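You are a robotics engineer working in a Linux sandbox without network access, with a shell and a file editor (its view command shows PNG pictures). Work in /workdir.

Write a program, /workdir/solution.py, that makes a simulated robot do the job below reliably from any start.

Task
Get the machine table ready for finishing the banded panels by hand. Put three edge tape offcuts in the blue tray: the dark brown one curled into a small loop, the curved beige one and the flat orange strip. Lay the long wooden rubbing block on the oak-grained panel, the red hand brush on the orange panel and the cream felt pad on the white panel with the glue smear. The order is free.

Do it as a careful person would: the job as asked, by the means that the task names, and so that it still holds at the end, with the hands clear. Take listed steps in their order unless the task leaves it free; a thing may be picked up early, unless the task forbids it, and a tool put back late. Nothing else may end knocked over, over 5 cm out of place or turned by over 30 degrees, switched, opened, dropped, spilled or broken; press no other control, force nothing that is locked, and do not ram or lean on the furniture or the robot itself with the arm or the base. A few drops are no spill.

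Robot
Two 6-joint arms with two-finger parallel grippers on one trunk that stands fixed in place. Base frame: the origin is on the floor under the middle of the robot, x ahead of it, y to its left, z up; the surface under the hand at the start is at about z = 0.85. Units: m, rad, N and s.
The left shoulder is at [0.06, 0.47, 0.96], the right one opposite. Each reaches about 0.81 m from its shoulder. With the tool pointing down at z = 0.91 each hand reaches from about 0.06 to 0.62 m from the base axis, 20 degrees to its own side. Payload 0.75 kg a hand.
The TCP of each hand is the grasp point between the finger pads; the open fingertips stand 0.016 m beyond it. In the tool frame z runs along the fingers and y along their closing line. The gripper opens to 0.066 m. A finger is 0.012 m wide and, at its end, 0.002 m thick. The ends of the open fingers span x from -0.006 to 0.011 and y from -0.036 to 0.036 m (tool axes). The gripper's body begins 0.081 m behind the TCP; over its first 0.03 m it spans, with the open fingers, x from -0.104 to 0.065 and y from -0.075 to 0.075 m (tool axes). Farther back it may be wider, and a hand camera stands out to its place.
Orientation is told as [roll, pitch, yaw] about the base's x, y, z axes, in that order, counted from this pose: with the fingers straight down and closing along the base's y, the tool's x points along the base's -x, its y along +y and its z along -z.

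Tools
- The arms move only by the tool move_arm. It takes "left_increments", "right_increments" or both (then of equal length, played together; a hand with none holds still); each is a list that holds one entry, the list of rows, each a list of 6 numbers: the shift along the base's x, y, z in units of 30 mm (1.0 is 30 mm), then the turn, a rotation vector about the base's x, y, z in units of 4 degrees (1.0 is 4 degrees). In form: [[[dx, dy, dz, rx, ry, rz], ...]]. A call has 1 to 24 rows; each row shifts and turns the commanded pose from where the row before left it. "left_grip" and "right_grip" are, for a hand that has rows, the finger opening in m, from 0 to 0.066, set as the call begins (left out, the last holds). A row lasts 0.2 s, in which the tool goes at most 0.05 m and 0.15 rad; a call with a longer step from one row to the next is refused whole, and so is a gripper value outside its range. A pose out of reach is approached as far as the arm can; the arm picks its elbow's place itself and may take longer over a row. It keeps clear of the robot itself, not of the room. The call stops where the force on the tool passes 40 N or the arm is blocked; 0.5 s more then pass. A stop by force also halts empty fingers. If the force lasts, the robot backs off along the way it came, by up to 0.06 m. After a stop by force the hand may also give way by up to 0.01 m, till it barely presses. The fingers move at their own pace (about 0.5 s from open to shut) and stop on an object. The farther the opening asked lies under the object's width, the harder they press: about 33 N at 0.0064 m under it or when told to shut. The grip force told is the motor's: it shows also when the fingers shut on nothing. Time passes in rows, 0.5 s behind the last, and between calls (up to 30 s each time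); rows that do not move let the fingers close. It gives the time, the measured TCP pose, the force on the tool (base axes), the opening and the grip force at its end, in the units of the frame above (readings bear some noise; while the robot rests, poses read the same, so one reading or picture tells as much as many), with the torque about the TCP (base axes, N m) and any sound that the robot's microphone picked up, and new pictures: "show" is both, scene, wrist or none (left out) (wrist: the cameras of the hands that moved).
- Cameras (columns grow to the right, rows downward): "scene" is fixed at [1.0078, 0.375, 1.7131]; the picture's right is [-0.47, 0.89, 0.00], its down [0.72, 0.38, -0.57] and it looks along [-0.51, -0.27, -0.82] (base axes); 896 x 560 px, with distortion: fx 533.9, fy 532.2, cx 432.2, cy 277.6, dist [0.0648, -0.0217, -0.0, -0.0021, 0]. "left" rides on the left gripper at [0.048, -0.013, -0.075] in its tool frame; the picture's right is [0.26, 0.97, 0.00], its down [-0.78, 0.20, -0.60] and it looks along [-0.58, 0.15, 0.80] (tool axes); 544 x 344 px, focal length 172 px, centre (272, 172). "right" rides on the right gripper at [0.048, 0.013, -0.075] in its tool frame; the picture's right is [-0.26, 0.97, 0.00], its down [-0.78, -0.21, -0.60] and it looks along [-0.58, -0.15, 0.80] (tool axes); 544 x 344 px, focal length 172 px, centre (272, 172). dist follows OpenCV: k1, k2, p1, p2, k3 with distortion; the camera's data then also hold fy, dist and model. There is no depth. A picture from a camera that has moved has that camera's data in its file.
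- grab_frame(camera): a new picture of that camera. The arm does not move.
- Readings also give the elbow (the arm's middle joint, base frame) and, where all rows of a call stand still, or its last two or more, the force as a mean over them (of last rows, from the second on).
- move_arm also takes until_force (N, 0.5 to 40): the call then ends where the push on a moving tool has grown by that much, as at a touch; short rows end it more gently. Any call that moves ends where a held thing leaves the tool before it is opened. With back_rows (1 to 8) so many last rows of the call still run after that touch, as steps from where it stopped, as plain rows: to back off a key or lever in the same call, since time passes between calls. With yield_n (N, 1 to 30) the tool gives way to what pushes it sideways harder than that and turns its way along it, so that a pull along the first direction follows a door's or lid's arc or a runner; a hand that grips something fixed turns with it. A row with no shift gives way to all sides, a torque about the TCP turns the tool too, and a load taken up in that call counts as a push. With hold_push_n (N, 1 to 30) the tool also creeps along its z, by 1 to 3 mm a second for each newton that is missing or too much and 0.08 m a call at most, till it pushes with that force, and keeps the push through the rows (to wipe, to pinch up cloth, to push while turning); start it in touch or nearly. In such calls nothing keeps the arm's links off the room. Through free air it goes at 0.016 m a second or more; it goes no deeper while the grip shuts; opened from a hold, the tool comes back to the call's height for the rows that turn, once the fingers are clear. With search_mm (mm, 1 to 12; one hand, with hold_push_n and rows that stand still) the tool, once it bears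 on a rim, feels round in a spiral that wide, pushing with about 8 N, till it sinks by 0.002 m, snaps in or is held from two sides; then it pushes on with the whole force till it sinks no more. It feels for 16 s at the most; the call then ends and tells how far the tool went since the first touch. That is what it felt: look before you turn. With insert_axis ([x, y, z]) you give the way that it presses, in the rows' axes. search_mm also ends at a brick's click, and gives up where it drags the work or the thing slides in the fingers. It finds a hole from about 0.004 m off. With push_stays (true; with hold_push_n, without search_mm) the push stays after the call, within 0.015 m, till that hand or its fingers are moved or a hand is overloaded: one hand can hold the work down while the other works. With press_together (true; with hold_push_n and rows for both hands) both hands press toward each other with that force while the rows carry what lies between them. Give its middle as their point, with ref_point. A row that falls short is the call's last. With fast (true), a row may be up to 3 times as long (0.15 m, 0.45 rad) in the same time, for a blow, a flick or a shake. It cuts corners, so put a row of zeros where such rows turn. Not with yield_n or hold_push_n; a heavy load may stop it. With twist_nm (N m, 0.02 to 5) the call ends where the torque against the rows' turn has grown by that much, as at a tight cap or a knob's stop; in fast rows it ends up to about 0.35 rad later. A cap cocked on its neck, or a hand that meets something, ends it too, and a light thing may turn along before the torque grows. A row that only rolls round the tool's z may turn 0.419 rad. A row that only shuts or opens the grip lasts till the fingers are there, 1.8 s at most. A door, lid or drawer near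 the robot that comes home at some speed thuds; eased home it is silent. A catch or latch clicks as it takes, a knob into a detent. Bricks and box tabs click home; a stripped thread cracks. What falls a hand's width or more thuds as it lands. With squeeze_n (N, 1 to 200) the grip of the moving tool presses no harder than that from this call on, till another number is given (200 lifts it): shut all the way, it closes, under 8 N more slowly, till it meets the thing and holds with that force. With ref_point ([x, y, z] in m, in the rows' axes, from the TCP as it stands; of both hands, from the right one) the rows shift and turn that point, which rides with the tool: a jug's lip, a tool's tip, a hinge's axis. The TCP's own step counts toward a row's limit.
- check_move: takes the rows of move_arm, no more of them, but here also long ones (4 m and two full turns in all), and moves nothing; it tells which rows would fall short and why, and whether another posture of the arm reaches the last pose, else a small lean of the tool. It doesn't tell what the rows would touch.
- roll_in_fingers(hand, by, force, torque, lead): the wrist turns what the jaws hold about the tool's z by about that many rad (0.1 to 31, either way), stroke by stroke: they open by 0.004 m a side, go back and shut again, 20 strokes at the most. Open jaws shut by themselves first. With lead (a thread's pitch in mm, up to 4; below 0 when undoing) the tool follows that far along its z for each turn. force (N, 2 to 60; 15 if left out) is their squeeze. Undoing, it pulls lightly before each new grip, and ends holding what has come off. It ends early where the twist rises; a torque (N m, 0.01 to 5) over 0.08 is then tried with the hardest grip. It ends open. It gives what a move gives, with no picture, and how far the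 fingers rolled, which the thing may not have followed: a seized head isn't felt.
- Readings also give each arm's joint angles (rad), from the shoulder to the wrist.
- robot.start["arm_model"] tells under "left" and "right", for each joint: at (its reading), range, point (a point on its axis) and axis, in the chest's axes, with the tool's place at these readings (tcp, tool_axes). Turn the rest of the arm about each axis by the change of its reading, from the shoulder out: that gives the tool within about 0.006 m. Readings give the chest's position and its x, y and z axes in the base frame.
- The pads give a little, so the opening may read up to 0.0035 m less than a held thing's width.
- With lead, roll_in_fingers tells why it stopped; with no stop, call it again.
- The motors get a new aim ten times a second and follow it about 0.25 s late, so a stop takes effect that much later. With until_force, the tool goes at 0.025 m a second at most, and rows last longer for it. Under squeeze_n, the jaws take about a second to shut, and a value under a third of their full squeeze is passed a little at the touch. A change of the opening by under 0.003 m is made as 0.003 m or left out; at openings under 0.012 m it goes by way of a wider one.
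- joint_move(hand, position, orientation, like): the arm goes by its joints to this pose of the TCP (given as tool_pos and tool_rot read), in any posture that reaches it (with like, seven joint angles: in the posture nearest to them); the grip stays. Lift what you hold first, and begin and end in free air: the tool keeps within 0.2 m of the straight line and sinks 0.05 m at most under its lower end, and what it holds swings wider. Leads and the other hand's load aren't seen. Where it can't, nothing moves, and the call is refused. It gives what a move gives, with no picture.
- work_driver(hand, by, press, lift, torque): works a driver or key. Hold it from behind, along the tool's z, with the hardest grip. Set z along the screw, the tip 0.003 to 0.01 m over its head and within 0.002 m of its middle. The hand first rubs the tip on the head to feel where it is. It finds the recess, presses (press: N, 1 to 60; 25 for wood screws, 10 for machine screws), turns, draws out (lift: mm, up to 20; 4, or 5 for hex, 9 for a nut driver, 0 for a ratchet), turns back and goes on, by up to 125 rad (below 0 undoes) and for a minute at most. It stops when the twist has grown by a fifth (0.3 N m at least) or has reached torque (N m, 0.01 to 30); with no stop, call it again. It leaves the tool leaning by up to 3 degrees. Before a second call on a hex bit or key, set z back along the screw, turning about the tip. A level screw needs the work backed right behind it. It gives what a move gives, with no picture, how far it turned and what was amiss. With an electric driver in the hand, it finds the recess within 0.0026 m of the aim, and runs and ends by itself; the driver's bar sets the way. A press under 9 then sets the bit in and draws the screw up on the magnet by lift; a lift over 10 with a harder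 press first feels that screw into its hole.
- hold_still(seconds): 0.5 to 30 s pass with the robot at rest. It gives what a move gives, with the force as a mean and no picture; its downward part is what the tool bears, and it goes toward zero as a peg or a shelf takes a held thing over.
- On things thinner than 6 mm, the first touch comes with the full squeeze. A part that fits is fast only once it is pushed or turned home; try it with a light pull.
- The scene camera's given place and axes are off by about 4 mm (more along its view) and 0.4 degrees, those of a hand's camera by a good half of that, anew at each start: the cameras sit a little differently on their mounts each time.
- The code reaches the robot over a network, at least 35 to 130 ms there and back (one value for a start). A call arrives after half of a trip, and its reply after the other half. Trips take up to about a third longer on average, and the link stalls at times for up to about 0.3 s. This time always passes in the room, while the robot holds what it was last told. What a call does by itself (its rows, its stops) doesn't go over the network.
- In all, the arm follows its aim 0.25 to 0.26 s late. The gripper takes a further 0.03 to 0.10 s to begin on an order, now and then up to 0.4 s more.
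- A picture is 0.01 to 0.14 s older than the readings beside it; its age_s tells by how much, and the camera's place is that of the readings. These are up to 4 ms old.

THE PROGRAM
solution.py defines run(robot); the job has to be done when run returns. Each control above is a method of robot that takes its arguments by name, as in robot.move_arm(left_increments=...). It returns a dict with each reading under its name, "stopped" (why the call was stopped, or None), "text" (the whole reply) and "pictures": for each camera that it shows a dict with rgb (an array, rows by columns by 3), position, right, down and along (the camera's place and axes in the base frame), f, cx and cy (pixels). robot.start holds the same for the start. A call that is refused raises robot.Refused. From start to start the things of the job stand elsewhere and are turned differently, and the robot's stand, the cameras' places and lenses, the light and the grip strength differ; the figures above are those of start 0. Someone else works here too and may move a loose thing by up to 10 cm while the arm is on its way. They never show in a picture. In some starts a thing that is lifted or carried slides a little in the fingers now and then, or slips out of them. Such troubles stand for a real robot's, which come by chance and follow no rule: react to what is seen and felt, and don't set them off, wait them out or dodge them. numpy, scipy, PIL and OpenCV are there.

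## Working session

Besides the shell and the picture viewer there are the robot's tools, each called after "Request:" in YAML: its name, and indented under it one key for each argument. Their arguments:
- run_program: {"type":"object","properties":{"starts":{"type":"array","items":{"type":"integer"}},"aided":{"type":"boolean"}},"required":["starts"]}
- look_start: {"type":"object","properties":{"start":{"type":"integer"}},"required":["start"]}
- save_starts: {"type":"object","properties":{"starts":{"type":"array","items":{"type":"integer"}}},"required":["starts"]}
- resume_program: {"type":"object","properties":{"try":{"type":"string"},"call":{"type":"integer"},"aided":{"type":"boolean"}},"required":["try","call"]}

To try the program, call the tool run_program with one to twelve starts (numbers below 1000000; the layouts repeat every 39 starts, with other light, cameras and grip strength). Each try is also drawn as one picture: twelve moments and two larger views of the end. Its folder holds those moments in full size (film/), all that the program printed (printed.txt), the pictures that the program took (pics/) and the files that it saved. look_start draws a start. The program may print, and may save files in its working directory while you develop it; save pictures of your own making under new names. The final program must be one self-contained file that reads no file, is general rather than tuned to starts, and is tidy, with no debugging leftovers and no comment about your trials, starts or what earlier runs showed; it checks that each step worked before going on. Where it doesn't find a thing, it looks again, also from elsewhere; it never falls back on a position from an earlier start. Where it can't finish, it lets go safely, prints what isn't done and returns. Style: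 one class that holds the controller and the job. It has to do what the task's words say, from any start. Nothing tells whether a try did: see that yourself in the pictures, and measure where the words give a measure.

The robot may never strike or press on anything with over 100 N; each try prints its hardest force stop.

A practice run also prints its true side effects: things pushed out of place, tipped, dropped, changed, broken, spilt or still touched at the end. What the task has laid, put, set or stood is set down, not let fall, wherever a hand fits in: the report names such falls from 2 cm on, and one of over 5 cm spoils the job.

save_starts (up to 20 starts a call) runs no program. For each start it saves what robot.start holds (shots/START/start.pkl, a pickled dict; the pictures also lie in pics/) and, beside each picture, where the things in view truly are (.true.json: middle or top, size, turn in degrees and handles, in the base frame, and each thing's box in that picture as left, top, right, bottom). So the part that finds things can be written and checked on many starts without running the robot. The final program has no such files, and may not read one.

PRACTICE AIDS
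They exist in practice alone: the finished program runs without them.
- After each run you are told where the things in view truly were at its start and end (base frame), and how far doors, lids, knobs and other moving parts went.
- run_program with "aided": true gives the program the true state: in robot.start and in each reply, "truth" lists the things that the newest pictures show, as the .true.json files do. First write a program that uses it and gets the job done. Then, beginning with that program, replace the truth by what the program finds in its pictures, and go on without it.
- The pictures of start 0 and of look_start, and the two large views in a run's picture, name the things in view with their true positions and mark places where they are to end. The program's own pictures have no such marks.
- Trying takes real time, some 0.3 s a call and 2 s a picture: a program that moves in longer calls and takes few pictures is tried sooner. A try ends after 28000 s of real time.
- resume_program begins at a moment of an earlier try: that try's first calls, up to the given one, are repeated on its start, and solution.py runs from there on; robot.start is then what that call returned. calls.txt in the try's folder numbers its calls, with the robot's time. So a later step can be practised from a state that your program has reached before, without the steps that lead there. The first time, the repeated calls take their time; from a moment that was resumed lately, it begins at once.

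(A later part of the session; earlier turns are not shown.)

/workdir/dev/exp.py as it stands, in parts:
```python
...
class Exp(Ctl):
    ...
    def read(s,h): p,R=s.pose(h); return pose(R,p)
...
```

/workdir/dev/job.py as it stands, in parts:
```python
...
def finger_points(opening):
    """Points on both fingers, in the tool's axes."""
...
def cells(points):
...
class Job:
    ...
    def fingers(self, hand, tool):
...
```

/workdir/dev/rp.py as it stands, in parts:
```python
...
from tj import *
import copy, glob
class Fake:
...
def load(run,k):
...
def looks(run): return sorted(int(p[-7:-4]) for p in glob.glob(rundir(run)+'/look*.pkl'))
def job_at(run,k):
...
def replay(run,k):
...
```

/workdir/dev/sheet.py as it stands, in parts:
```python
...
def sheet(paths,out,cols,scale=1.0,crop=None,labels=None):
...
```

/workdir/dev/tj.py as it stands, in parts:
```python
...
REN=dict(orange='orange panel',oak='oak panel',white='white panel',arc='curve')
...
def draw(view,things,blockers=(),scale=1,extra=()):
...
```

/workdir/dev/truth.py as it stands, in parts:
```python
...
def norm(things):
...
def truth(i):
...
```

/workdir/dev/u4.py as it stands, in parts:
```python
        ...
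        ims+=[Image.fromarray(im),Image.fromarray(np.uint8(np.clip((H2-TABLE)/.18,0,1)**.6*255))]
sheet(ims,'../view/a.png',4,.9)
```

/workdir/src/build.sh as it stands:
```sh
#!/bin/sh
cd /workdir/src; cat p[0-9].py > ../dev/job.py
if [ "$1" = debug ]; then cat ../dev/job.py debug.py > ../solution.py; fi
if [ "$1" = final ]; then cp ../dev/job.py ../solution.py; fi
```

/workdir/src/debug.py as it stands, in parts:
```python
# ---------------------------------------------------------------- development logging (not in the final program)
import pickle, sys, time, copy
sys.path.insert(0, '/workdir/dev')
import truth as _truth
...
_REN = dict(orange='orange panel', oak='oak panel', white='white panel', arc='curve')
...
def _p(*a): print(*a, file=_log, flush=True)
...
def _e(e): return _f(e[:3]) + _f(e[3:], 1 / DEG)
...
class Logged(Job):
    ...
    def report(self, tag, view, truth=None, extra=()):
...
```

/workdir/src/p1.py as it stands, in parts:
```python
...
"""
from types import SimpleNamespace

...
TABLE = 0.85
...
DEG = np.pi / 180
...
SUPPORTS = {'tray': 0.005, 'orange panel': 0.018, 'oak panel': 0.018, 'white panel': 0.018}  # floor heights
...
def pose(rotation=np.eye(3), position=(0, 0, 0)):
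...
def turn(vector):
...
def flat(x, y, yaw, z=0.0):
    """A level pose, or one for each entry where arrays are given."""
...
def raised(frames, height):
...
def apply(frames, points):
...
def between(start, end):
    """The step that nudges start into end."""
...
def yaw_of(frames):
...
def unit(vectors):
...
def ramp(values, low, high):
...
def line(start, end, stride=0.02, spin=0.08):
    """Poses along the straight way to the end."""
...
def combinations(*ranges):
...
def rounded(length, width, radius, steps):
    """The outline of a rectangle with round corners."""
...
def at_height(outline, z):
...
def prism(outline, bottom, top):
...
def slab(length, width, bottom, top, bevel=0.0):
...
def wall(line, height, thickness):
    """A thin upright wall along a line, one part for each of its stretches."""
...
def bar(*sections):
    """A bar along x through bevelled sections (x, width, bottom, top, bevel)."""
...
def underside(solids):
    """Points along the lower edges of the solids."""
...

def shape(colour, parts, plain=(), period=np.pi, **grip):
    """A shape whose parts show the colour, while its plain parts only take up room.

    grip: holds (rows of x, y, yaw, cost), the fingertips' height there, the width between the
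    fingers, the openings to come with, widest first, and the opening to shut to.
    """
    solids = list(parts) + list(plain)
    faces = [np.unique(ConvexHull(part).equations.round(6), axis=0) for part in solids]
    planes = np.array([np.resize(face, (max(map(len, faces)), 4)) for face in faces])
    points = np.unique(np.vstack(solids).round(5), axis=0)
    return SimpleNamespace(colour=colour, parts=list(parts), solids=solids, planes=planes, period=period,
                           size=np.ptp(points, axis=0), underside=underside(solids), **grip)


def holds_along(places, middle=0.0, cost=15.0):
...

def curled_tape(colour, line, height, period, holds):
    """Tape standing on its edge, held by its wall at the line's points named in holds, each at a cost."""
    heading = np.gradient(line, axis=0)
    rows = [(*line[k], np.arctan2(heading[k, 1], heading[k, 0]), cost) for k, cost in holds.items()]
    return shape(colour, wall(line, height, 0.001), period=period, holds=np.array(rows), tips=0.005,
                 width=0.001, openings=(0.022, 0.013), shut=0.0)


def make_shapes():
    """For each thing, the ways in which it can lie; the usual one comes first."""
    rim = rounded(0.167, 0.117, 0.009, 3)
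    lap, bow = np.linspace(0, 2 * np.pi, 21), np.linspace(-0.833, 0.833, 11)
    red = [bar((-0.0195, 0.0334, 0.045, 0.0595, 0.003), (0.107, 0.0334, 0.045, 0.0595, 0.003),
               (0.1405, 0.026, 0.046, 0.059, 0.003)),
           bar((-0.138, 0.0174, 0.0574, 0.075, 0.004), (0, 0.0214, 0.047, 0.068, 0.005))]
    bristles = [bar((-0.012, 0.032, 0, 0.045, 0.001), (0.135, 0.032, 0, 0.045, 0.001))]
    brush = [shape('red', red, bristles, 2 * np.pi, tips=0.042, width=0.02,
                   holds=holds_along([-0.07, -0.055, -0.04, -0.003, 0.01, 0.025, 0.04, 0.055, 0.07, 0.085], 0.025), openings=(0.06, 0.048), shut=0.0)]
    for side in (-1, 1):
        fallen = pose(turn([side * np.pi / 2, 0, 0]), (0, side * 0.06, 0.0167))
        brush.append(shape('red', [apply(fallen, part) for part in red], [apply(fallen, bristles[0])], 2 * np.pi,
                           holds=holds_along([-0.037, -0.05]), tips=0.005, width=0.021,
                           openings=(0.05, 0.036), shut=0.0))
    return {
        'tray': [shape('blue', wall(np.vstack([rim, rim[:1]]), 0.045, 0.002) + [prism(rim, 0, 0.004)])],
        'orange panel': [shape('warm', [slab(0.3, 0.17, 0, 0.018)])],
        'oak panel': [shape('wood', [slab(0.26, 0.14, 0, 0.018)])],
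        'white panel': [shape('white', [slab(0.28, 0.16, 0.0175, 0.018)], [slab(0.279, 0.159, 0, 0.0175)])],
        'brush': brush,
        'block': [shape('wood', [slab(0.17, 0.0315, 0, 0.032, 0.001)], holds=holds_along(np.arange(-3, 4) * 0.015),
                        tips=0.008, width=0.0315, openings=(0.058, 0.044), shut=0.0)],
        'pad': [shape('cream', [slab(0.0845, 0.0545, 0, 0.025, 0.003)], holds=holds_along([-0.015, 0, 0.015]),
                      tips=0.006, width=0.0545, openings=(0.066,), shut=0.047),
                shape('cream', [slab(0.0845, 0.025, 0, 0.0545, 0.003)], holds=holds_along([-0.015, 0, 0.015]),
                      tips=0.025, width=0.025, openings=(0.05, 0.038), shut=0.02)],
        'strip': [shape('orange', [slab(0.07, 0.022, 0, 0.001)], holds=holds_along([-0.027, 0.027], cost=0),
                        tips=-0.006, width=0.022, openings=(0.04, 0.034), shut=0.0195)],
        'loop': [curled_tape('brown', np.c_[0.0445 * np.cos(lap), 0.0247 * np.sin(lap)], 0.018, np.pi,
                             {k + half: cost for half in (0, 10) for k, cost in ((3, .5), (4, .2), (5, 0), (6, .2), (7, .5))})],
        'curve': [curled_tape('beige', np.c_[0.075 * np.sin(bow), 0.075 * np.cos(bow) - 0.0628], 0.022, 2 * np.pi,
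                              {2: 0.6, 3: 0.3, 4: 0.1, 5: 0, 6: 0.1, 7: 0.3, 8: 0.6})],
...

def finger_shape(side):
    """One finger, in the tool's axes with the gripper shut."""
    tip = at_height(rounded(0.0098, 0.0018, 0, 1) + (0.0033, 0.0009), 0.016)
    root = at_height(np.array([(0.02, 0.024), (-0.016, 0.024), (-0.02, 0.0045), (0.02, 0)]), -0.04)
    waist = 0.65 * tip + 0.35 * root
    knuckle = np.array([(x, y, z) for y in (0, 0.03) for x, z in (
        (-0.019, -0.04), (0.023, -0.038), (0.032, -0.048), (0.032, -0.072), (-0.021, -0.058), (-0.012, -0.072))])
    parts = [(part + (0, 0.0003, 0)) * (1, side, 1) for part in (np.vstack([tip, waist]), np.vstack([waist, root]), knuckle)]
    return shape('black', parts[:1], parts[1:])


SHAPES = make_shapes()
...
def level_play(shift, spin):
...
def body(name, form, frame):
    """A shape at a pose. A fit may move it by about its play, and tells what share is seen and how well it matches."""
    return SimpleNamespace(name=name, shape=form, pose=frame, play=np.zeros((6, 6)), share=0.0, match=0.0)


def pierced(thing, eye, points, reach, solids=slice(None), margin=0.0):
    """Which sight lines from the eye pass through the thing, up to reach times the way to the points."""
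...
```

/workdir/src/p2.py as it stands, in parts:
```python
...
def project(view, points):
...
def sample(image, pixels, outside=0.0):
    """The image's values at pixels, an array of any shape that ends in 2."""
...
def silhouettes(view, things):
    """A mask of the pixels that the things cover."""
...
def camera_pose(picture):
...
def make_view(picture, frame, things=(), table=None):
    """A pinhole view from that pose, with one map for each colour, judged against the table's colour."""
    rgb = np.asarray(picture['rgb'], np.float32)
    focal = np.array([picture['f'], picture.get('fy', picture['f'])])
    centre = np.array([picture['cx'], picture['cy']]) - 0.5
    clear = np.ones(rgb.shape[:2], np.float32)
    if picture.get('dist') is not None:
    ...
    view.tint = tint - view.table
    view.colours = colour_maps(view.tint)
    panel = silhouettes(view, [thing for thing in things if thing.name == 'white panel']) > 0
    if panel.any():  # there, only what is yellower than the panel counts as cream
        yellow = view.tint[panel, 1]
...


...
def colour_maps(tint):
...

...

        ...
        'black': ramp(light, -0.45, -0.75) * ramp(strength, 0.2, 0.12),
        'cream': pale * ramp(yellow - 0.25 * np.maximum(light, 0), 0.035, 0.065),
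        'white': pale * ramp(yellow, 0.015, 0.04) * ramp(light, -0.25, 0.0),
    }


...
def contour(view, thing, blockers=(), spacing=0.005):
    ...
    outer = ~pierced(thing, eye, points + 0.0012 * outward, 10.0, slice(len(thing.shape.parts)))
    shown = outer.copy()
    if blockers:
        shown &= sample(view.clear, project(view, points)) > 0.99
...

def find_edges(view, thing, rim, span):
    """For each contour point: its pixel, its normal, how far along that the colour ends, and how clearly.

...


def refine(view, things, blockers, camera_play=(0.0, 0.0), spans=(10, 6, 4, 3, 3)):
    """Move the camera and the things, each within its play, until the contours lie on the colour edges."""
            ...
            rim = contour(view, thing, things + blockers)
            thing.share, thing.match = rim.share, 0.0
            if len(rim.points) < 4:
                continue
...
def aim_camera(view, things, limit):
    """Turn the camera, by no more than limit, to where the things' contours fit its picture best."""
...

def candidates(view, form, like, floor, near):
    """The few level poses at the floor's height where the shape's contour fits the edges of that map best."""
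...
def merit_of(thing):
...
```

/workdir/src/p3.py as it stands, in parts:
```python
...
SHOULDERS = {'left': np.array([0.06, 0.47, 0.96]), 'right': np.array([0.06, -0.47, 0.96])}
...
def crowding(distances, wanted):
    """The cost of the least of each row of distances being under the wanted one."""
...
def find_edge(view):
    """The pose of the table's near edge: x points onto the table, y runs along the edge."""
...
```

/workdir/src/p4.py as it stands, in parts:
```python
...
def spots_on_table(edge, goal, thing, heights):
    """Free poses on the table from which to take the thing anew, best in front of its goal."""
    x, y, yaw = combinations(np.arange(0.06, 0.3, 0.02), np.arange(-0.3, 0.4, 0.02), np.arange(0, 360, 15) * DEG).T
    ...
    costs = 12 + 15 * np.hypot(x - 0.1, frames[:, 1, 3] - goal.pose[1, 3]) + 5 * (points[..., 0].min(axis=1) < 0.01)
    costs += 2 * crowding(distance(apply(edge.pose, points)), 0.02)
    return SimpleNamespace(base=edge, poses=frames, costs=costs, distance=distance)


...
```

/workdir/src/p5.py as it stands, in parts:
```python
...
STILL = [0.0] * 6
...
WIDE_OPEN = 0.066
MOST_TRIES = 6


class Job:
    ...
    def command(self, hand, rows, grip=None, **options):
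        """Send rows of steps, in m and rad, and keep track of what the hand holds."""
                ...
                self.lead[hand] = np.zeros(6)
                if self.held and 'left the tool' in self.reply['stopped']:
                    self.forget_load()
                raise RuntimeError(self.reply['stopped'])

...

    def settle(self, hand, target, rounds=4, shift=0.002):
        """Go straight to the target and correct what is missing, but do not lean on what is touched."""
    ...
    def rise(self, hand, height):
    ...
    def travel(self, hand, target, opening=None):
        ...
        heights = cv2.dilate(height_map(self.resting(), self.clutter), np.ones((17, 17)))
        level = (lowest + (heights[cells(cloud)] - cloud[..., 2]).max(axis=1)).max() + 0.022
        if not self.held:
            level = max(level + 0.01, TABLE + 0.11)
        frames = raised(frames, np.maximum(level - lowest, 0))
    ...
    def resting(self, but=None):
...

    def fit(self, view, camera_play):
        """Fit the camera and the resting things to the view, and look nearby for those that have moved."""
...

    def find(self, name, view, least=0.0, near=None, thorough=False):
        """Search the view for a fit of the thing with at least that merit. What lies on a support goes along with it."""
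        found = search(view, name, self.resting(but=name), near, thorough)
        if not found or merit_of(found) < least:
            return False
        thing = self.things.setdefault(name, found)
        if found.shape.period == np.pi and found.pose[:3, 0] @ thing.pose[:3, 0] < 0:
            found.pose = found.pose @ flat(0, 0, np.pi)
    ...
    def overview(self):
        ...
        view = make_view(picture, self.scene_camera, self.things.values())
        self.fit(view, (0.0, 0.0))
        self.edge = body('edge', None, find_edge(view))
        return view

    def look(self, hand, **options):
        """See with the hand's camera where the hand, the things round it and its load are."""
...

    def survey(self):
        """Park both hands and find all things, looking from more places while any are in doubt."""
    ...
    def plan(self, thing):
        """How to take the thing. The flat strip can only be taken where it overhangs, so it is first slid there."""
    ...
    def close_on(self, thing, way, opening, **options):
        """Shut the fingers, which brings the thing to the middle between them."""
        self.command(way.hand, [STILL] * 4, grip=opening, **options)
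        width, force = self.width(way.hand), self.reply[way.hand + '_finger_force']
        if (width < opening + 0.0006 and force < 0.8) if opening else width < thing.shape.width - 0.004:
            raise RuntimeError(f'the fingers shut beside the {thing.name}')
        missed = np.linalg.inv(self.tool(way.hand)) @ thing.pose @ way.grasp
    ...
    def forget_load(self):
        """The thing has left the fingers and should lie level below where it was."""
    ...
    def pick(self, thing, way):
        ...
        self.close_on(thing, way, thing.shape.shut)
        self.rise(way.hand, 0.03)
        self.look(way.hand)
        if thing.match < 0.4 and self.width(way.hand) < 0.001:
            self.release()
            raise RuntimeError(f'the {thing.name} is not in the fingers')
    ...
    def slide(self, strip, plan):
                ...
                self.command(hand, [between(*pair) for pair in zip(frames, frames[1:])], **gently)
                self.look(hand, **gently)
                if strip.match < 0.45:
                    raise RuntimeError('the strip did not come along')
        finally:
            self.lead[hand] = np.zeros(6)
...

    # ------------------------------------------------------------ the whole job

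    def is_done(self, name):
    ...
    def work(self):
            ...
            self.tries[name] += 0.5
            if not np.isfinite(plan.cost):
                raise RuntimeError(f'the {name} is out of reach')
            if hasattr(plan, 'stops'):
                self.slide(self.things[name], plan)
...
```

View /workdir/view/a.png

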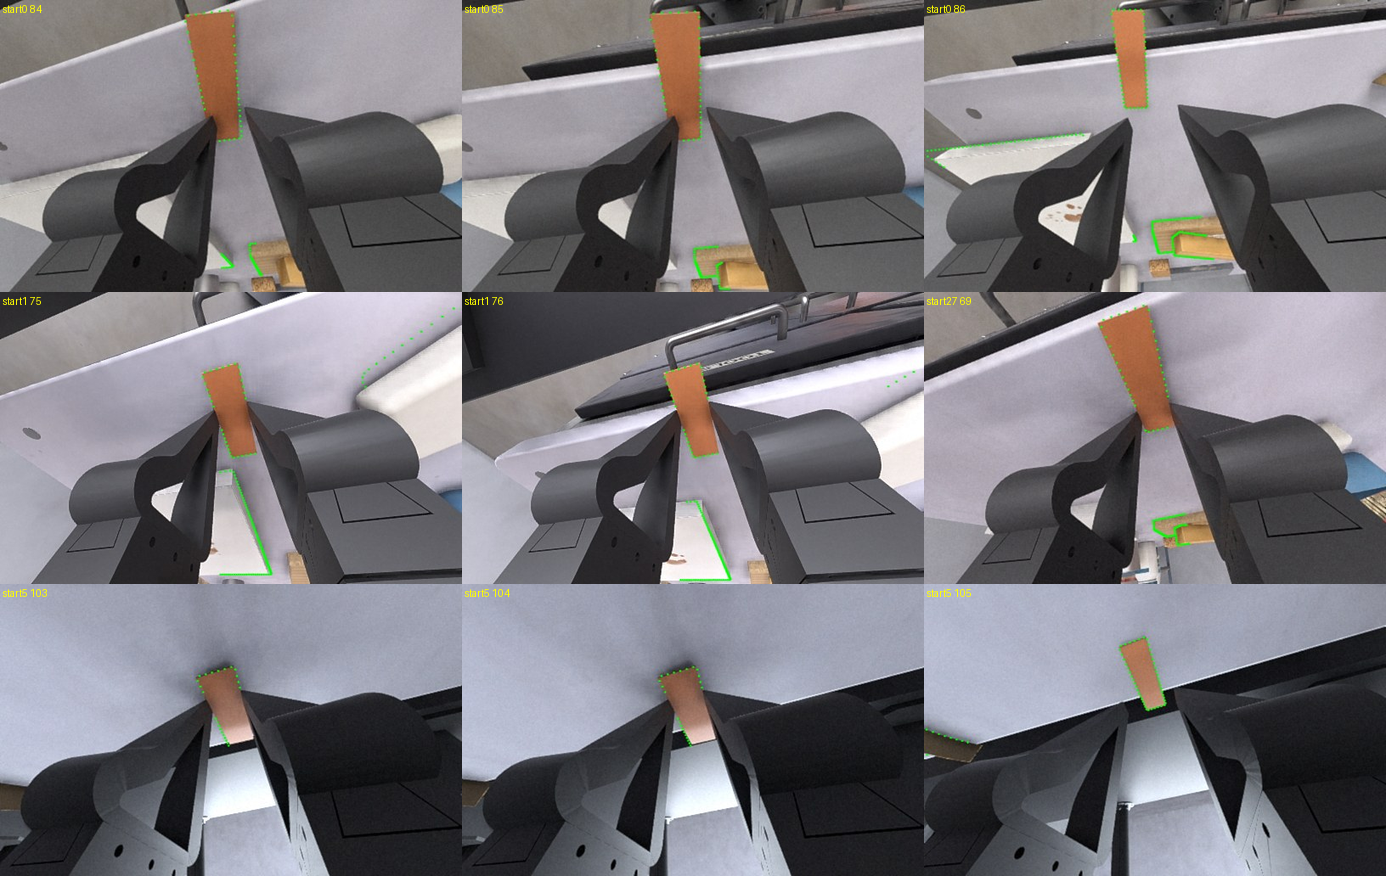

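```bash
cd /workdir/src; cp -r /workdir/src /workdir/dev/src_014; python - <<'E'
import re
def sub(f,a,b,n=1):
    s=open(f).read(); assert s.count(a)>=1,(f,a); open(f,'w').write(s.replace(a,b) if n==0 else s.replace(a,b,n))
# ---- shapes
sub('p1.py','from types import SimpleNamespace','from copy import copy\nfrom types import SimpleNamespace')
sub('p1.py','''def shape(colour, parts, plain=(), period=np.pi, **grip):
    """A shape whose parts show the colour, while its plain parts only take up room.

    grip: holds (rows of x, y, yaw, cost), the fingertips' height there, the width between the
    fingers, the openings to come with, widest first, and the opening to shut to.
    """''','''def shape(colour, parts, plain=(), period=np.pi, swing=0.15, **grip):
    """A shape whose parts show the colour, while its plain parts only take up room.

    swing: how freely a fit may pitch it between the fingers. grip: holds (rows of x, y, yaw, cost),
    the fingertips' height there, the width between the fingers, the openings to come with, widest
    first, and the opening to shut to.
    """''')
sub('p1.py','''                           size=np.ptp(points, axis=0), underside=underside(solids), **grip)''','''                           swing=swing, size=np.ptp(points, axis=0), underside=underside(solids), **grip)''')
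s=open('p1.py').read()
a=s.index('def curled_tape'); b=s.index('def finger_shape')
s=s[:a]+'''def curled_tape(colour, line, height, period, holds):
    """Tape standing on its edge, held by its wall at the line's points named in holds, each at a cost."""
    heading = np.gradient(line, axis=0)
    rows = [(*line[k], np.arctan2(heading[k, 1], heading[k, 0]), cost) for k, cost in holds.items()]
    return shape(colour, wall(line, height, 0.001), period=period, swing=0.02, holds=np.array(rows), tips=0.005,
                 width=0.001, openings=(0.022, 0.013), shut=0.0)


def toppled(form, side, **grip):
    """The shape lying on one of its long sides."""
    rolled = pose(turn([side * np.pi / 2, 0, 0]))
    corners = apply(rolled, form.solids[1 if len(form.solids) > len(form.parts) else 0])
    rolled[1, 3] = -corners[:, 1].mean()
    rolled[2, 3] = -apply(rolled, np.vstack(form.solids))[:, 2].min()
    solids = [apply(rolled, solid) for solid in form.solids]
    return shape(form.colour, solids[:len(form.parts)], solids[len(form.parts):], form.period, form.swing, **grip)


def make_shapes():
    """For each thing, the ways in which it can lie; the usual one comes first."""
    rim = rounded(0.167, 0.117, 0.009, 3)
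    lap, bow = np.linspace(0, 2 * np.pi, 21), np.linspace(-0.833, 0.833, 11)
    handle = bar((-0.138, 0.0174, 0.0574, 0.075, 0.004), (0, 0.0214, 0.047, 0.068, 0.005))
    back = bar((-0.0195, 0.0334, 0.045, 0.0595, 0.003), (0.107, 0.0334, 0.045, 0.0595, 0.003),
               (0.1405, 0.026, 0.046, 0.059, 0.003))
    bristles = bar((-0.012, 0.032, 0, 0.045, 0.001), (0.135, 0.032, 0, 0.045, 0.001))
    brush = shape('red', [handle, back], [bristles], 2 * np.pi, tips=0.042, width=0.033, openings=(0.06, 0.048),
                  holds=holds_along([-0.003, 0.01, 0.025, 0.04, 0.055, 0.07, 0.085], 0.025), shut=0.0)
    pad = shape('cream', [slab(0.0845, 0.0545, 0, 0.025, 0.003)], holds=holds_along([-0.015, 0, 0.015]),
                tips=0.006, width=0.0545, openings=(0.066,), shut=0.043)
    curve = curled_tape('beige', np.c_[0.075 * np.sin(bow), 0.075 * np.cos(bow) - 0.0628], 0.022, 2 * np.pi,
                        {2: 0.6, 3: 0.3, 4: 0.1, 5: 0, 6: 0.1, 7: 0.3, 8: 0.6})
    by_edges = {'width': 0.022, 'openings': (0.04, 0.034), 'shut': 0.0195}
    return {
        'tray': [shape('blue', wall(np.vstack([rim, rim[:1]]), 0.045, 0.002) + [prism(rim, 0, 0.004)])],
        'orange panel': [shape('warm', [slab(0.3, 0.17, 0, 0.018)])],
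        'oak panel': [shape('wood', [slab(0.26, 0.14, 0, 0.018)])],
        'white panel': [shape('white', [slab(0.28, 0.16, 0.0175, 0.018)], [slab(0.279, 0.159, 0, 0.0175)])],
        'brush': [brush] + [toppled(brush, side, holds=holds_along([-0.032, -0.045]), tips=0.005, width=0.021,
                                    openings=(0.05, 0.036), shut=0.0) for side in (-1, 1)],
        'block': [shape('wood', [slab(0.17, 0.0315, 0, 0.032, 0.001)], holds=holds_along(np.arange(-3, 4) * 0.015),
                        tips=0.008, width=0.0315, openings=(0.058, 0.044), shut=0.0)],
        'pad': [pad, toppled(pad, 1, holds=pad.holds, tips=0.025, width=0.025, openings=(0.05, 0.038), shut=0.018)],
        'strip': [shape('orange', [slab(0.07, 0.022, 0, 0.001)], holds=holds_along([-0.027, 0.027], cost=0),
                        tips=-0.006, **by_edges)],
        'loop': [curled_tape('brown', np.c_[0.0445 * np.cos(lap), 0.0247 * np.sin(lap)], 0.018, np.pi,
                             {k + half: abs(k - 5) / 4 for half in (0, 10) for k in range(3, 8)})],
        'curve': [curve, toppled(curve, 1, holds=holds_along([-0.012, 0, 0.012]), tips=0.014, **by_edges),
                  toppled(curve, -1, holds=holds_along([-0.038, 0.038], cost=0), tips=0.003, **by_edges)],
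    }


'''+s[b:]
s=s.replace("    corners = apply(rolled, form.solids[1 if len(form.solids) > len(form.parts) else 0])\n    rolled[1, 3] = -corners[:, 1].mean()\n","    rolled[1, 3] = -apply(rolled, form.solids[0])[:, 1].mean()\n")
s=s.replace('''    """A shape at a pose. A fit may move it by about its play, and tells what share is seen and how well it matches."""
    return SimpleNamespace(name=name, shape=form, pose=frame, play=np.zeros((6, 6)), share=0.0, match=0.0)''','''    """A shape at a pose, which a fit may move by about its play.

    The fit tells what share of its outline is seen, how long that is in the picture, and how well it matches.
    """
    return SimpleNamespace(name=name, shape=form, pose=frame, play=np.zeros((6, 6)), share=0.0, extent=0.0, match=0.0)''')
open('p1.py','w').write(s)
# ---- vision
sub('p2.py','''    shown = outer.copy()
    if blockers:''','''    if thing.shape.colour == 'white':  # a lit side looks like the top, so the edge between them is unsure
        gaps = 7 * np.linalg.norm(points - eye, axis=1, keepdims=True) / view.focal[0]
        outer &= ~pierced(thing, eye, points + gaps * outward, 10.0)
    shown = outer.copy()
    if blockers:''')
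sub('p2.py','''            thing.share, thing.match = rim.share, 0.0
''','''            thing.share, thing.extent, thing.match = rim.share, np.minimum(rim.scale / 1600, 1).sum(), 0.0
''')
sub('p2.py','''def candidates(view''','''def locate_camera(view, things, camera_play, limit):
    """Fit camera and things to the picture. A wide search only counts where it does clearly better than a close one."""
    best = None
    for spans in ((6, 4, 3, 3), (14, 10, 6, 4, 3, 3)):
        trial = [copy(item) for item in [view] + things]
        if best and limit:
            aim_camera(trial[0], things, limit)
        refine(trial[0], trial[1:], [], camera_play, spans)
        evidence = sum(thing.extent * ramp(thing.match, 0.45, 0.9) for thing in trial[1:])
        if evidence < 5:
            trial[0].pose = view.pose
        if not best or evidence > 1.05 * best[0] + 4:
            best = (evidence, trial)
        if all(thing.match > 0.8 or thing.extent < 4 for thing in trial[1:]):
            break
    for item, fitted in zip([view] + things, best[1]):
        vars(item).update(vars(fitted))


def candidates(view''')
# ---- edge
s=open('p3.py').read()
a=s.index('def find_edge')
s=s[:a]+'''def find_edge(view, guess, reach, length, spin):
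    """The pose of the table's near edge, sought round a guess, and how clearly it shows.

    Its x points onto the table and its y runs along the edge.
    """
    red, yellow, light = np.moveaxis(view.tint, -1, 0)
    bare = ramp(np.hypot(red, yellow), 0.06, 0.03) * ramp(light, -0.7, -0.2)
    xs, ys = np.arange(-reach, reach, 0.001), np.linspace(-length, length, 141)
    best = (-np.inf, guess)
    for yaw in np.arange(-spin, spin + 0.001, DEG / 4):
        pixels = project(view, apply(guess @ flat(0, 0, yaw), at_height(combinations(xs, ys), 0)))
        like, shown = (sample(image, pixels).reshape(len(xs), len(ys)) for image in (bare, view.clear))
        shown = (shown[8:] > 0.99) & (shown[:-8] > 0.99)
        rises = sum(like[4 + k:len(xs) - 4 + k] - like[4 - k:len(xs) - 4 - k] for k in range(1, 5)) / 4
        profile = (rises * shown).sum(axis=1) / np.maximum(shown.sum(axis=1), 40) * (1 + 2 * xs[4:-4])
        if profile.max() > best[0]:
            best = (profile.max(), guess @ flat(0, 0, yaw) @ flat(xs[4 + profile.argmax()], 0, 0))
    return best[1], best[0]


'''
open('p3.py','w').write(s)
sub('p4.py','''    costs += 2 * crowding(distance(apply(edge.pose, points)), 0.02)
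''','''    costs += 2 * crowding(distance(apply(edge.pose, points)), 0.02)
    costs += 3 * (1 - frames[:, :3, 0] @ unit(goal.pose[:3, 3] - SHOULDERS['left' if goal.pose[1, 3] > 0 else 'right']))
''')
sub('p4.py','''"""Free poses on the table from which to take the thing anew, best in front of its goal."""''','''"""Free poses on the table from which to take the thing anew, best in front of its goal and pointing there."""''')
E
sed -n 1,3p p4.py
```

```text
# ---------------------------------------------------------------- choosing grips and places

OVERHANG = 0.022  # how far the flat strip is slid out over the table's edge
```

```bash
cd /workdir/src; python - <<'E'
def sub(f,a,b,n=1):
    s=open(f).read(); assert s.count(a)>=1,(f,a); open(f,'w').write(s.replace(a,b) if n==0 else s.replace(a,b,n))
def cut(f,a,b,new):
    s=open(f).read(); i=s.index(a); j=s.index(b,i); open(f,'w').write(s[:i]+new+s[j:])
f='p5.py'
sub(f,'''                if self.held and 'left the tool' in self.reply['stopped']:
                    self.forget_load()
                raise''','''                if 'left the tool' in self.reply['stopped']:
                    if not self.held:
                        return
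                    self.forget_load()
                raise''')
sub(f,'''        level = (lowest + (heights[cells(cloud)] - cloud[..., 2]).max(axis=1)).max() + 0.022
''','''        margins = 0.028 + 0.1 * np.linalg.norm(cloud[..., :2] - frames[:, None, :2, 3], axis=2)
        level = (lowest + (heights[cells(cloud)] + margins - cloud[..., 2]).max(axis=1)).max()
''')
sub(f,"level = max(level + 0.01, TABLE + 0.11)","level = max(level, TABLE + 0.11)")
cut(f,'    def fit(self','    def find(self','''    def fit(self, view, camera_play=(0.0, 0.0), limit=0.0):
        """Fit the camera and the resting things to the view, and look nearby for those that have moved."""
        things, expected = self.resting(), view.pose
        for second_round in (False, True):
            view.pose, before = expected, [thing.pose for thing in things]
            sharp = [np.linalg.norm(thing.pose[:3, 3] - view.pose[:3, 3]) < 0.003 * view.focal[0] for thing in things]
            for thing, is_sharp in zip(things, sharp):
                thing.play = is_sharp * (level_play(0.002, 0.012) if thing.name in SUPPORTS else level_play(0.005, 0.08))
            locate_camera(view, things, camera_play, limit)
            moved = False
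            for thing, frame, is_sharp in zip(things, before, sharp):
                if thing.match < 0.4:
                    thing.pose = frame
                if thing.match < 0.55 and thing.share > 0.3 and is_sharp and not second_round:
                    moved |= self.find(thing.name, view, thing.match + 0.15, thing.pose)
            if not moved:
                break
        for thing in things:
            self.seen[thing.name] = max(self.seen[thing.name], merit_of(thing))

''')
sub(f,'''        if not found or merit_of(found) < least:
            return False
        thing = self.things.setdefault(name, found)
''','''        if not found or merit_of(found) < least or self.clutter[cells(found.pose[:3, 3])] > TABLE + 0.06:
            return False
        thing = self.things.setdefault(name, found)
        if merit_of(found) < 0.62 + 0.25 * ramp(np.linalg.norm(found.pose[:2, 3] - thing.pose[:2, 3]), 0.12, 0.3):
            return False
''')
sub(f,'''        self.fit(view, (0.0, 0.0))
        self.edge = body('edge', None, find_edge(view))
''','''        self.fit(view)
        self.edge = body('edge', None, find_edge(view, flat(0.26, 0, 0, TABLE), 0.14, 0.35, 8 * DEG)[0])
''')
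cut(f,'    def look(self','    def survey(self','''    def hand_view(self, hand, **options):
        """A new view from the hand's camera, in which the fingers and their load count as hidden."""
        self.command(hand, [STILL], show='wrist', **options)
        picture, reading = self.reply['pictures'][hand], self.reading(hand)
        if hand not in self.mounts:
            view = make_view(picture, camera_pose(picture))
            refine(view, self.fingers(hand, reading), [], (0.002, 0.001), (8, 5, 3, 3))
            self.mounts[hand] = np.linalg.inv(reading) @ view.pose
        view = make_view(picture, self.tool(hand) @ self.mounts[hand], self.things.values(), self.table_tints.get(hand))
        self.table_tints[hand] = view.table
        view.clear *= 1 - cv2.dilate(silhouettes(view, self.fingers(hand, self.tool(hand))), np.ones((5, 5)))
        if self.held:
            self.see_load(view)
            view.clear *= 1 - cv2.dilate(silhouettes(view, [self.held.thing]), np.ones((15, 15)))
        return view

    def look(self, hand):
        """See with the hand's camera where the hand, the things round it and its load are."""
        first = hand not in self.mounts
        view = self.hand_view(hand)
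        self.fit(view, (0.015 if first else 0.005, 0.03), (8 if first else 5) * DEG)
        self.correct(hand, view.pose @ np.linalg.inv(self.mounts[hand]))
        return view

    def correct(self, hand, tool):
        """Take that pose as the tool's true one."""
        self.error[hand] = between(self.reading(hand), tool)
        if self.held:
            self.held.thing.pose = self.tool(self.held.hand) @ self.held.grip

    def see_load(self, view):
        """See how the held thing sits in the fingers: it can slide and swing between them."""
        thing, tool = self.held.thing, self.tool(self.held.hand)
        thing.pose, thing.play = tool @ self.held.grip, np.zeros((6, 6))
        refine(view, [thing], [], spans=(3,))
        unmoved = thing.match
        shifts, spins = tool[:3, :3] * (0.006, 0.001, 0.005), tool[:3, :3] * (0.04, thing.shape.swing, 0.04)
        thing.play = np.block([[shifts, np.cross(spins.T, thing.pose[:3, 3] - tool[:3, 3]).T], [np.zeros((3, 3)), spins]])
        refine(view, [thing], [], spans=(12, 9, 6, 4, 3, 3))
        if thing.match > max(0.5, unmoved + 0.12):
            self.held.grip = np.linalg.inv(tool) @ thing.pose
        thing.pose, thing.match = tool @ self.held.grip, max(thing.match, unmoved)

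''')
sub(f,'''        self.command(way.hand, [STILL] * 4, grip=opening, **options)
''','''        self.command(way.hand, [STILL] * 4, grip=opening, **options)
        if self.reply['stopped']:
            self.command(way.hand, [STILL] * 4, **options)
''')
sub(f,'''        self.rise(way.hand, 0.03)
        self.look(way.hand)
        if thing.match < 0.4 and self.width(way.hand) < 0.001:
''','''        floor = thing.pose[2, 3]
        for _ in range(3):  # a thing that swings in the fingers is slow to come clear
            self.rise(way.hand, 0.03)
            self.look(way.hand)
            if apply(thing.pose, thing.shape.underside)[:, 2].min() > floor + 0.012:
                break
        if thing.match < 0.4 and self.width(way.hand) < 0.001:
''')
sub(f,'''                self.look(hand, **gently)
                if strip.match < 0.45:
                    raise RuntimeError('the strip did not come along')
''','''                self.watch_slide(hand, **gently)
''')
sub(f,'''    # ------------------------------------------------------------ the whole job
''','''    def watch_slide(self, hand, **options):
        """See that the strip is still between the fingertips, and how far the table's edge truly is."""
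        tips = apply(self.tool(hand), finger_points(self.width(hand)))
        self.correct(hand, raised(self.tool(hand), TABLE - tips[:, 2].min()))
        view, strip = self.hand_view(hand, **options), self.held.thing
        if strip.match < 0.45:
            raise RuntimeError('the strip did not come along')
        inward, along = (np.linalg.inv(self.edge.pose) @ strip.pose)[:2, 3]
        if inward < 0.07:
            expected = self.edge.pose @ flat(0, along, 0)
            found, clearness = find_edge(view, expected, 0.025, 0.07, 4 * DEG)
            if clearness > 0.35:
                self.correct(hand, pose(position=expected[:3, 3] - found[:3, 3]) @ self.tool(hand))

    # ------------------------------------------------------------ the whole job
''')
sub(f,'''            if not np.isfinite(plan.cost):
                raise RuntimeError(f'the {name} is out of reach')
''','''            if plan.cost > HIGHEST_COST:
                self.tries[name] += 2
                raise RuntimeError(f'there is no safe way to get at the {name}')
''')
sub(f,"MOST_TRIES = 6\n","MOST_TRIES = 6\nHIGHEST_COST = 45  # a dearer plan would bump into something\n")
f='debug.py'
cut(f,'    def look(self','    def settle(self','''    def hand_view(self, hand, **o):
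        state = copy_.deepcopy({k: v for k, v in vars(self).items() if k not in ('robot', 'reply', 'clutter', 'things', 'held', 'view')})
        state['things'] = {n: ([s is t.shape for s in SHAPES[n]].index(True), t.pose) for n, t in self.things.items()}
        state['held'] = self.held and (self.held.hand, self.held.thing.name, self.held.grip)
        self.g0, self.e0 = self.held and self.held.grip, self.error[hand].copy()
        try: self.view = super().hand_view(hand, **o)
        finally:
            if self.reply.get('pictures'): pickle.dump((hand, state, self.reply), open(f'look{self.n:03d}.pkl', 'wb'))
        return self.view
    def watch_slide(self, hand, **o):
        try: super().watch_slide(hand, **o)
        finally:
            if self.held:
                for t in self.resting(): t.share = 0
                self.tell(hand); _p(f'      overhang {35 - 1000 * (np.linalg.inv(self.edge.pose) @ self.held.thing.pose)[0, 3]:.1f}')
    def look(self, hand):
        v = super().look(hand); self.tell(hand); return v
    def tell(self, hand):
        tag = f'{hand[0]} t{self.reply["clock"]:.0f} z{self.tool(hand)[2, 3]:.3f} err{_e(self.error[hand])} d{np.linalg.norm((self.error[hand] - self.e0)[:3]) * 1000:.1f}'
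        if self.held:
            e = between(np.linalg.inv(self.g0), np.linalg.inv(self.held.grip)); tag += (f' dgrip{_e(e)}' if abs(e).max() > 1e-6 else '') + f' w{self.width(hand)}'
        self.report(tag, self.view, self.reply.get('truth'))
        if self.held and self.reply.get('truth'):
            T = {_REN.get(k, k): v for k, v in _truth.norm(self.reply['truth']).items()}.get(self.held.thing.name)
            t = self.held.thing; z = apply(t.pose, np.vstack(t.shape.solids))[:, 2]
            if T: _p(f'      load true tilt {T["tilt"]} z {T["foot_top_z"]} | mine tilt {np.arccos(min(t.pose[2, 2], 1)) / DEG:.0f} z {z.min():.3f} {z.max():.3f}')
''')
sub(f,'import pickle, sys, time, copy\n','import pickle, sys, time, copy as copy_\n')
E
./build.sh debug; cd ../dev; sed -i 's/^import copy, glob/import glob/' rp.py; export OMP_NUM_THREADS=1 OPENBLAS_NUM_THREADS=1; cat > v5.py <<'E'
from rp import *
import truth
for r,k in [('13:0',84),('13:0',85),('14:1',75),('14:1',76),('14:1',77),('14:27',69),('14:27',70),('14:5',103),('14:5',104)]:
    j,h,rep=job_at(r,k); e=j.error[h].copy()
    if r=='14:1': j.error[h]=load(r,75)[1]['error'][h].copy()
    e=j.error[h].copy()
    j.watch_slide(h); s=j.held.thing
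    v=j.hand_view(h); ex=j.edge.pose@flat(0,(np.linalg.inv(j.edge.pose)@s.pose)[1,3],0); f,c=find_edge(v,ex,.025,.07,4*DEG)
    print(r,k,((j.error[h]-e)[:3]*1000).round(1),'clear %.2f'%c,'yaw %.1f'%((yaw_of(f)-yaw_of(ex))/DEG),'match %.2f'%s.match,s.pose[:3,3].round(4),truth.norm(rep['truth']).get('strip',{}).get('centre'),'edge',ex[0,3].round(4))
E
python v5.py
```

```text
13:0 84 [-3.   0.   0.6] clear 1.00 yaw -0.2 match 0.99 [ 0.2563 -0.2457  0.8494] [0.26, -0.243, 0.85] edge 0.222
13:0 85 [2.  0.  0.8] clear 1.00 yaw 0.5 match 0.99 [ 0.238  -0.2495  0.8506] [0.237, -0.246, 0.85] edge 0.222
14:1 75 [-3.   0.1  2.1] clear 0.73 yaw -2.0 match 0.98 [ 0.2755 -0.2961  0.8507] [0.281, -0.296, 0.851] edge 0.2207
14:1 76 [10.   0.   1.8] clear 0.85 yaw 0.5 match 0.98 [ 0.2362 -0.2915  0.8506] [0.229, -0.292, 0.851] edge 0.2207
14:1 77 [11.   0.1  4.3] clear 0.71 yaw 0.8 match 0.96 [ 0.2292 -0.2956  0.8528] [0.222, -0.296, 0.85] edge 0.2207
14:27 69 [-2. -0.  0.] clear 0.99 yaw 0.3 match 0.98 [ 0.2611 -0.2309  0.8498] [0.261, -0.232, 0.852] edge 0.223
14:27 70 [7.  0.  0.7] clear 0.99 yaw 0.3 match 0.98 [ 0.2435 -0.2339  0.85  ] [0.236, -0.233, 0.85] edge 0.223
14:5 103 [0.  0.  4.7] clear 0.10 yaw -1.0 match 0.92 [ 0.2588 -0.2225  0.8547] [0.263, -0.228, 0.853] edge 0.223
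14:5 104 [0.  0.  4.6] clear 0.00 yaw -4.0 match 0.98 [ 0.2377 -0.2183  0.8545] [0.242, -0.224, 0.853] edge 0.223
```

```bash
cd /workdir/src; python - <<'E'
def sub(f,a,b,n=1):
    s=open(f).read(); assert s.count(a)>=1,(f,a); open(f,'w').write(s.replace(a,b) if n==0 else s.replace(a,b,n))
sub('p5.py','''            if clearness > 0.35:
                self.correct(hand, pose(position=expected[:3, 3] - found[:3, 3]) @ self.tool(hand))
''','''            nearer = (np.linalg.inv(expected) @ found)[0, 3] - 0.004  # its lit front can make it seem farther
            if clearness > 0.35 and nearer > 0:
                self.correct(hand, pose(position=-nearer * expected[:3, 0]) @ self.tool(hand))
''')
sub('p5.py',"and how far the table's edge truly is.","and that the table's edge is no nearer than thought.")
E
./build.sh debug; cd ../dev; export OMP_NUM_THREADS=1 OPENBLAS_NUM_THREADS=1; cat > v6.py <<'E'
"""pad tints in wrist looks"""
from rp import *
from sheet import sheet
import sys
ims=[];lab=[]
for a in sys.argv[1:]:
    r,k=a.rsplit('/'); j,h,v,rep=replay(r,int(k)); p=j.things['pad']
    m=cv2.erode(silhouettes(v,[p]),np.ones((5,5)))*v.clear>0
    ring=(cv2.dilate(silhouettes(v,[p]),np.ones((21,21)))-cv2.dilate(silhouettes(v,[p]),np.ones((7,7))))*v.clear>0
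    q=lambda mm:np.percentile(v.tint[mm],[10,50,90],axis=0).T.round(3).tolist()
    print(a,'match %.2f'%p.match,'table',v.table.round(2),'rgb',np.median(v.rgb[m],axis=0),'\n  pad',q(m),'\n  ring',q(ring))
    ys,xs=np.nonzero(m); cx,cy=int(np.clip(xs.mean(),110,434)),int(np.clip(ys.mean(),90,254))
    for im in (draw(v,[p]),Image.fromarray(np.uint8(v.colours['cream']*255)).convert('RGB')): ims.append(im.crop((cx-110,cy-90,cx+110,cy+90))); lab.append(a)
sheet(ims,'../view/a.png',6,labels=lab)
E
python v6.py 14:1/19 14:1/24 14:1/25 14:1/46 14:27/95 14:27/96 14:1/72 13:0/2 14:5/2
```

```text
14:1/19 match 0.27 table [ 0.02 -0.07  5.09] rgb [221. 212. 207.] 
  pad [[0.005, 0.016, 0.022], [0.088, 0.096, 0.1], [0.257, 0.301, 0.401]] 
  ring [[0.002, 0.011, 0.035], [-0.011, -0.002, 0.02], [-0.093, 0.195, 0.31]]
14:1/24 match 0.58 table [ 0.03 -0.07  5.18] rgb [203. 195. 190.] 
  pad [[0.004, 0.011, 0.017], [0.092, 0.098, 0.103], [0.085, 0.128, 0.177]] 
  ring [[-0.002, 0.007, 0.029], [-0.008, -0.0, 0.02], [-0.275, -0.001, 0.104]]
14:1/25 match 0.78 table [ 0.03 -0.07  5.22] rgb [194. 187. 183.] 
  pad [[-0.001, 0.007, 0.014], [0.088, 0.097, 0.103], [-0.116, 0.047, 0.143]] 
  ring [[-0.011, -0.001, 0.026], [-0.01, 0.011, 0.085], [-0.433, -0.043, 0.266]]
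14:1/46 match 0.40 table [ 0.04 -0.07  5.34] rgb [253. 243. 237.] 
  pad [[-0.036, 0.001, 0.01], [0.069, 0.092, 0.097], [0.021, 0.185, 0.225]] 
  ring [[-0.008, -0.003, 0.007], [-0.015, -0.004, 0.004], [-0.118, 0.096, 0.169]]
14:27/95 match 0.95 table [ 0.05 -0.08  5.35] rgb [200. 190. 183.] 
  pad [[-0.007, 0.001, 0.007], [0.105, 0.113, 0.119], [-0.109, -0.065, -0.022]] 
  ring [[-0.023, -0.014, -0.005], [-0.005, 0.005, 0.013], [-0.57, -0.191, -0.045]]
14:27/96 match 0.93 table [ 0.05 -0.08  5.29] rgb [170. 162. 156.] 
  pad [[-0.008, 0.0, 0.007], [0.102, 0.111, 0.119], [-0.221, -0.161, -0.087]] 
  ring [[-0.026, -0.015, -0.005], [-0.011, 0.002, 0.011], [-0.786, -0.272, -0.117]]
14:1/72 match 0.84 table [ 0.03 -0.08  5.16] rgb [202. 194. 189.] 
  pad [[0.007, 0.013, 0.04], [0.091, 0.101, 0.117], [-0.618, 0.147, 0.178]] 
  ring [[-0.021, -0.003, 0.026], [-0.06, 0.01, 0.023], [-1.685, -0.261, 0.22]]
13:0/2 match 0.73 table [ 0.03 -0.05  5.21] rgb [198. 192. 180.] 
  pad [[-0.006, 0.007, 0.075], [0.096, 0.107, 0.171], [-0.81, 0.069, 0.227]] 
  ring [[-0.097, 0.003, 0.217], [-0.065, 0.01, 0.484], [-0.498, -0.114, 0.034]]
14:5/2 match 0.70 table [-0.02 -0.09  5.25] rgb [192. 194. 190.] 
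  pad [[-0.002, 0.007, 0.014], [0.086, 0.109, 0.117], [-0.1, 0.039, 0.272]] 
  ring [[-0.007, 0.001, 0.011], [-0.005, 0.007, 0.018], [-0.276, -0.073, 0.057]]
```

View /workdir/view/a.png

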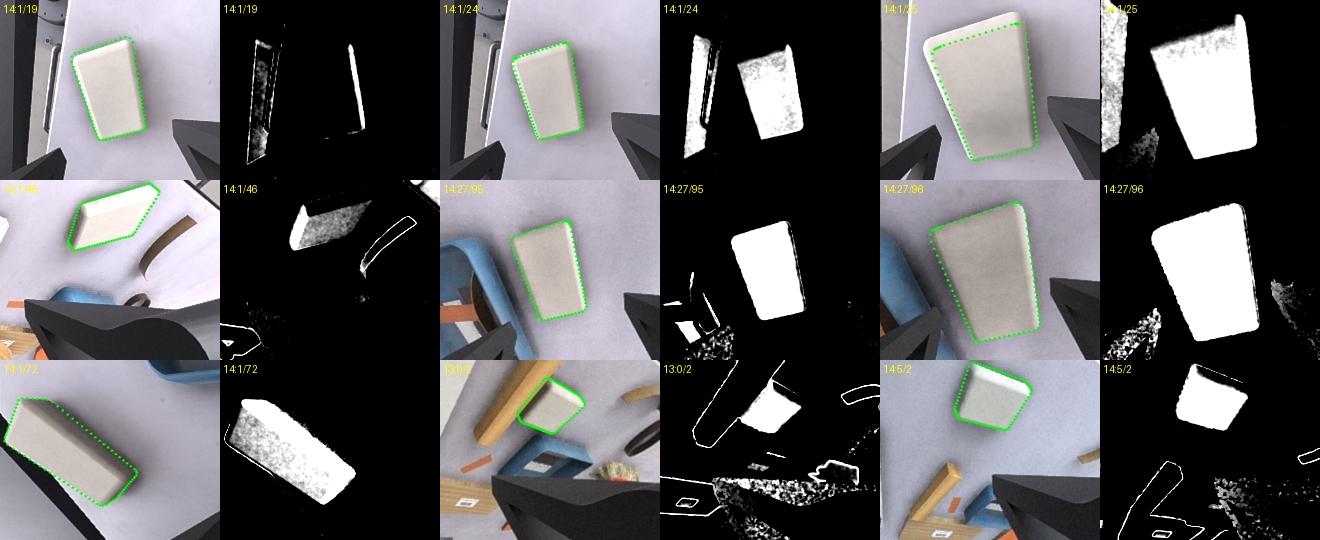

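```bash
cd /workdir/src; python - <<'E'
def sub(f,a,b,n=1):
    s=open(f).read(); assert s.count(a)>=1,(f,a); open(f,'w').write(s.replace(a,b) if n==0 else s.replace(a,b,n))
sub('p2.py',"'cream': pale * ramp(yellow - 0.25 * np.maximum(light, 0), 0.035, 0.065),","'cream': pale * ramp(yellow, 0.04, 0.07),")
sub('p2.py',"""    view.colours = colour_maps(view.tint)
""","""    view.colours = colour_maps(view.tint)
    view.colours['cream'] = np.maximum(view.colours['cream'], 0.7 * ramp(rgb.min(axis=2), 240, 250))  # burnt out
""")
E
./build.sh debug; cd ../dev; export OMP_NUM_THREADS=1 OPENBLAS_NUM_THREADS=1; cat > v7.py <<'E'
"""replay all looks of runs; show poor matches of things truly in place and big error changes"""
from rp import *
import sys,truth,time
from collections import defaultdict
M=defaultdict(list); t0=time.time(); n=0
for r in sys.argv[1:]:
    ks=looks(r)
    for k in ks:
        j,h,rep=job_at(r,k); e=j.error[h].copy(); first=h not in j.mounts
        T={REN.get(a,a):b for a,b in truth.norm(rep['truth']).items()}
        def off(t): return np.hypot(*(np.array(T[t.name]['centre'][:2])-(t.pose@np.r_[0,0,t.shape.size[2]/2,1])[:2])) if t.name in T else 9
        ok={t.name for t in j.things.values() if off(t)<(.03 if t.name=='curve' else .015)}
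        j.look(h); n+=1; bad=''
        for t in j.things.values():
            if t.name in ok and t.share>.3:
                M[t.name].append(t.match)
                if t.match<.55: bad+=f' {t.name[:3]}:{t.match:.2f}/{t.share:.1f}'
        d=j.error[h]-e
        if not first and (np.linalg.norm(d[:3])>.011 or np.linalg.norm(d[3:])>5*DEG): bad+=f' jump {(d[:3]*1000).round()} {(d[3:]/DEG).round(1)}'
        if bad: print(f'{r}/{k}',h[0],bad,'H' if j.held else '',end=' | ',flush=True)
print('\n',n,'looks',round(time.time()-t0),'s')
for a,b in M.items(): print(a,len(b),np.percentile(b,[2,10,50]).round(2),end='; ')
E
(python v7.py 14:1 13:0 > /tmp/a.txt &  python v7.py 14:27 14:5 > /tmp/b.txt; wait); cat /tmp/a.txt; echo; cat /tmp/b.txt
```

```text
14:1/8 l  jump [-5. -5.  5.] [-1.2  1.3 -4.9] H | 14:1/110 l  blo:0.29/0.4  | 13:0/108 l  loo:0.49/0.8  | 
 218 looks 26 s
tray 142 [0.73 0.84 0.93]; orange panel 71 [0.77 0.85 0.89]; brush 93 [0.85 0.91 0.96]; block 72 [0.86 0.91 0.94]; pad 135 [0.79 0.87 0.96]; loop 67 [0.68 0.77 0.98]; curve 95 [0.65 0.82 0.96]; oak panel 53 [0.92 0.98 0.99]; white panel 78 [0.85 0.88 0.95]; strip 74 [0.82 0.94 1.  ]; 
14:27/11 r  jump [-12.  -5. -12.] [-1.3  1.6 -2.2]  | 14:27/22 r  jump [8. 1. 3.] [ 3.2 -2.5  3.4]  | 14:27/24 r  blo:0.48/0.4 jump [-12.  -1.  -9.] [-3.5  1.5 -1.5]  | 14:27/28 r  jump [11.  1.  9.] [ 3.5 -1.6  2.8]  | 14:27/30 r  jump [-11.  -0.  -6.] [-3.3  2.1 -1.5]  | 14:27/34 r  jump [11.  1.  7.] [ 3.3 -2.   2.9]  | 14:27/36 r  jump [-11.  -0.  -7.] [-3.5  2.  -1.5]  | 14:27/40 r  jump [11.  0.  7.] [ 3.5 -2.2  3. ]  | 14:27/42 r  jump [-11.  -0.  -7.] [-3.4  2.1 -1.5]  | 14:27/46 r  jump [11.  0.  7.] [ 3.3 -2.   3.1]  | 14:27/48 r  jump [-11.  -0.  -7.] [-3.4  2.1 -1.4]  | 14:27/52 r  jump [11.  0.  6.] [ 3.3 -2.   2.9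]  | 14:27/54 r  jump [-12.  -0.  -7.] [-3.5  2.  -1.6]  | 14:27/58 r  jump [11.  0.  7.] [ 3.4 -2.   2.9]  | 14:27/60 r  jump [-12.  -0.  -7.] [-3.4  2.1 -1.4]  | 14:27/64 r  jump [11.  0.  7.] [ 3.3 -2.1  3. ]  | 14:27/66 r  jump [-6. -2. -9.] [-1.9  0.7 -1.2]  | 14:27/99 r  jump [12. -0.  7.] [ 3.4 -2.2  3.4]  | 14:27/104 l  tra:0.52/0.3 H | 14:27/108 r  jump [-12.  -1.  -6.] [-3.5  2.2 -0.9]  | 14:27/112 r  jump [10.  0.  6.] [ 3.5 -2.4  2.8]  | 14:27/114 r  jump [-11.  -1.  -6.] [-3.4  2.5 -1.5]  | 14:27/118 r  jump [10.  0.  6.] [ 3.5 -2.5  3.1]  | 14:27/120 r  jump [-12.  -1.  -6.] [-3.5  2.5 -1.4]  | 14:27/124 r  jump [11.  0.  6.] [ 3.4 -2.3  2.9]  | 14:5/23 l  loo:0.22/0.8 cur:0.01/1.0  | 14:5/25 l  oak:0.13/0.3  | 14:5/30 l  jump [ 2.  4. 10.] [ 2.  -7.   0.5]  | 14:5/39 r  oak:0.54/0.3 H | 14:5/125 l  str:0.52/0.5 H | 14:5/129 r  jump [10.  2. -4.] [0.8 0.8 0.7]  | 
 192 looks 32 s
orange panel 68 [0.83 0.88 0.91]; brush 41 [0.6  0.72 0.94]; loop 85 [0.65 0.92 0.97]; curve 97 [0.65 0.8  0.97]; tray 78 [0.68 0.85 0.94]; oak panel 65 [0.58 0.93 0.98]; white panel 40 [0.81 0.83 0.93]; block 65 [0.78 0.82 0.92]; strip 91 [0.7  0.89 0.99]; pad 93 [0.61 0.76 0.96]; 
```

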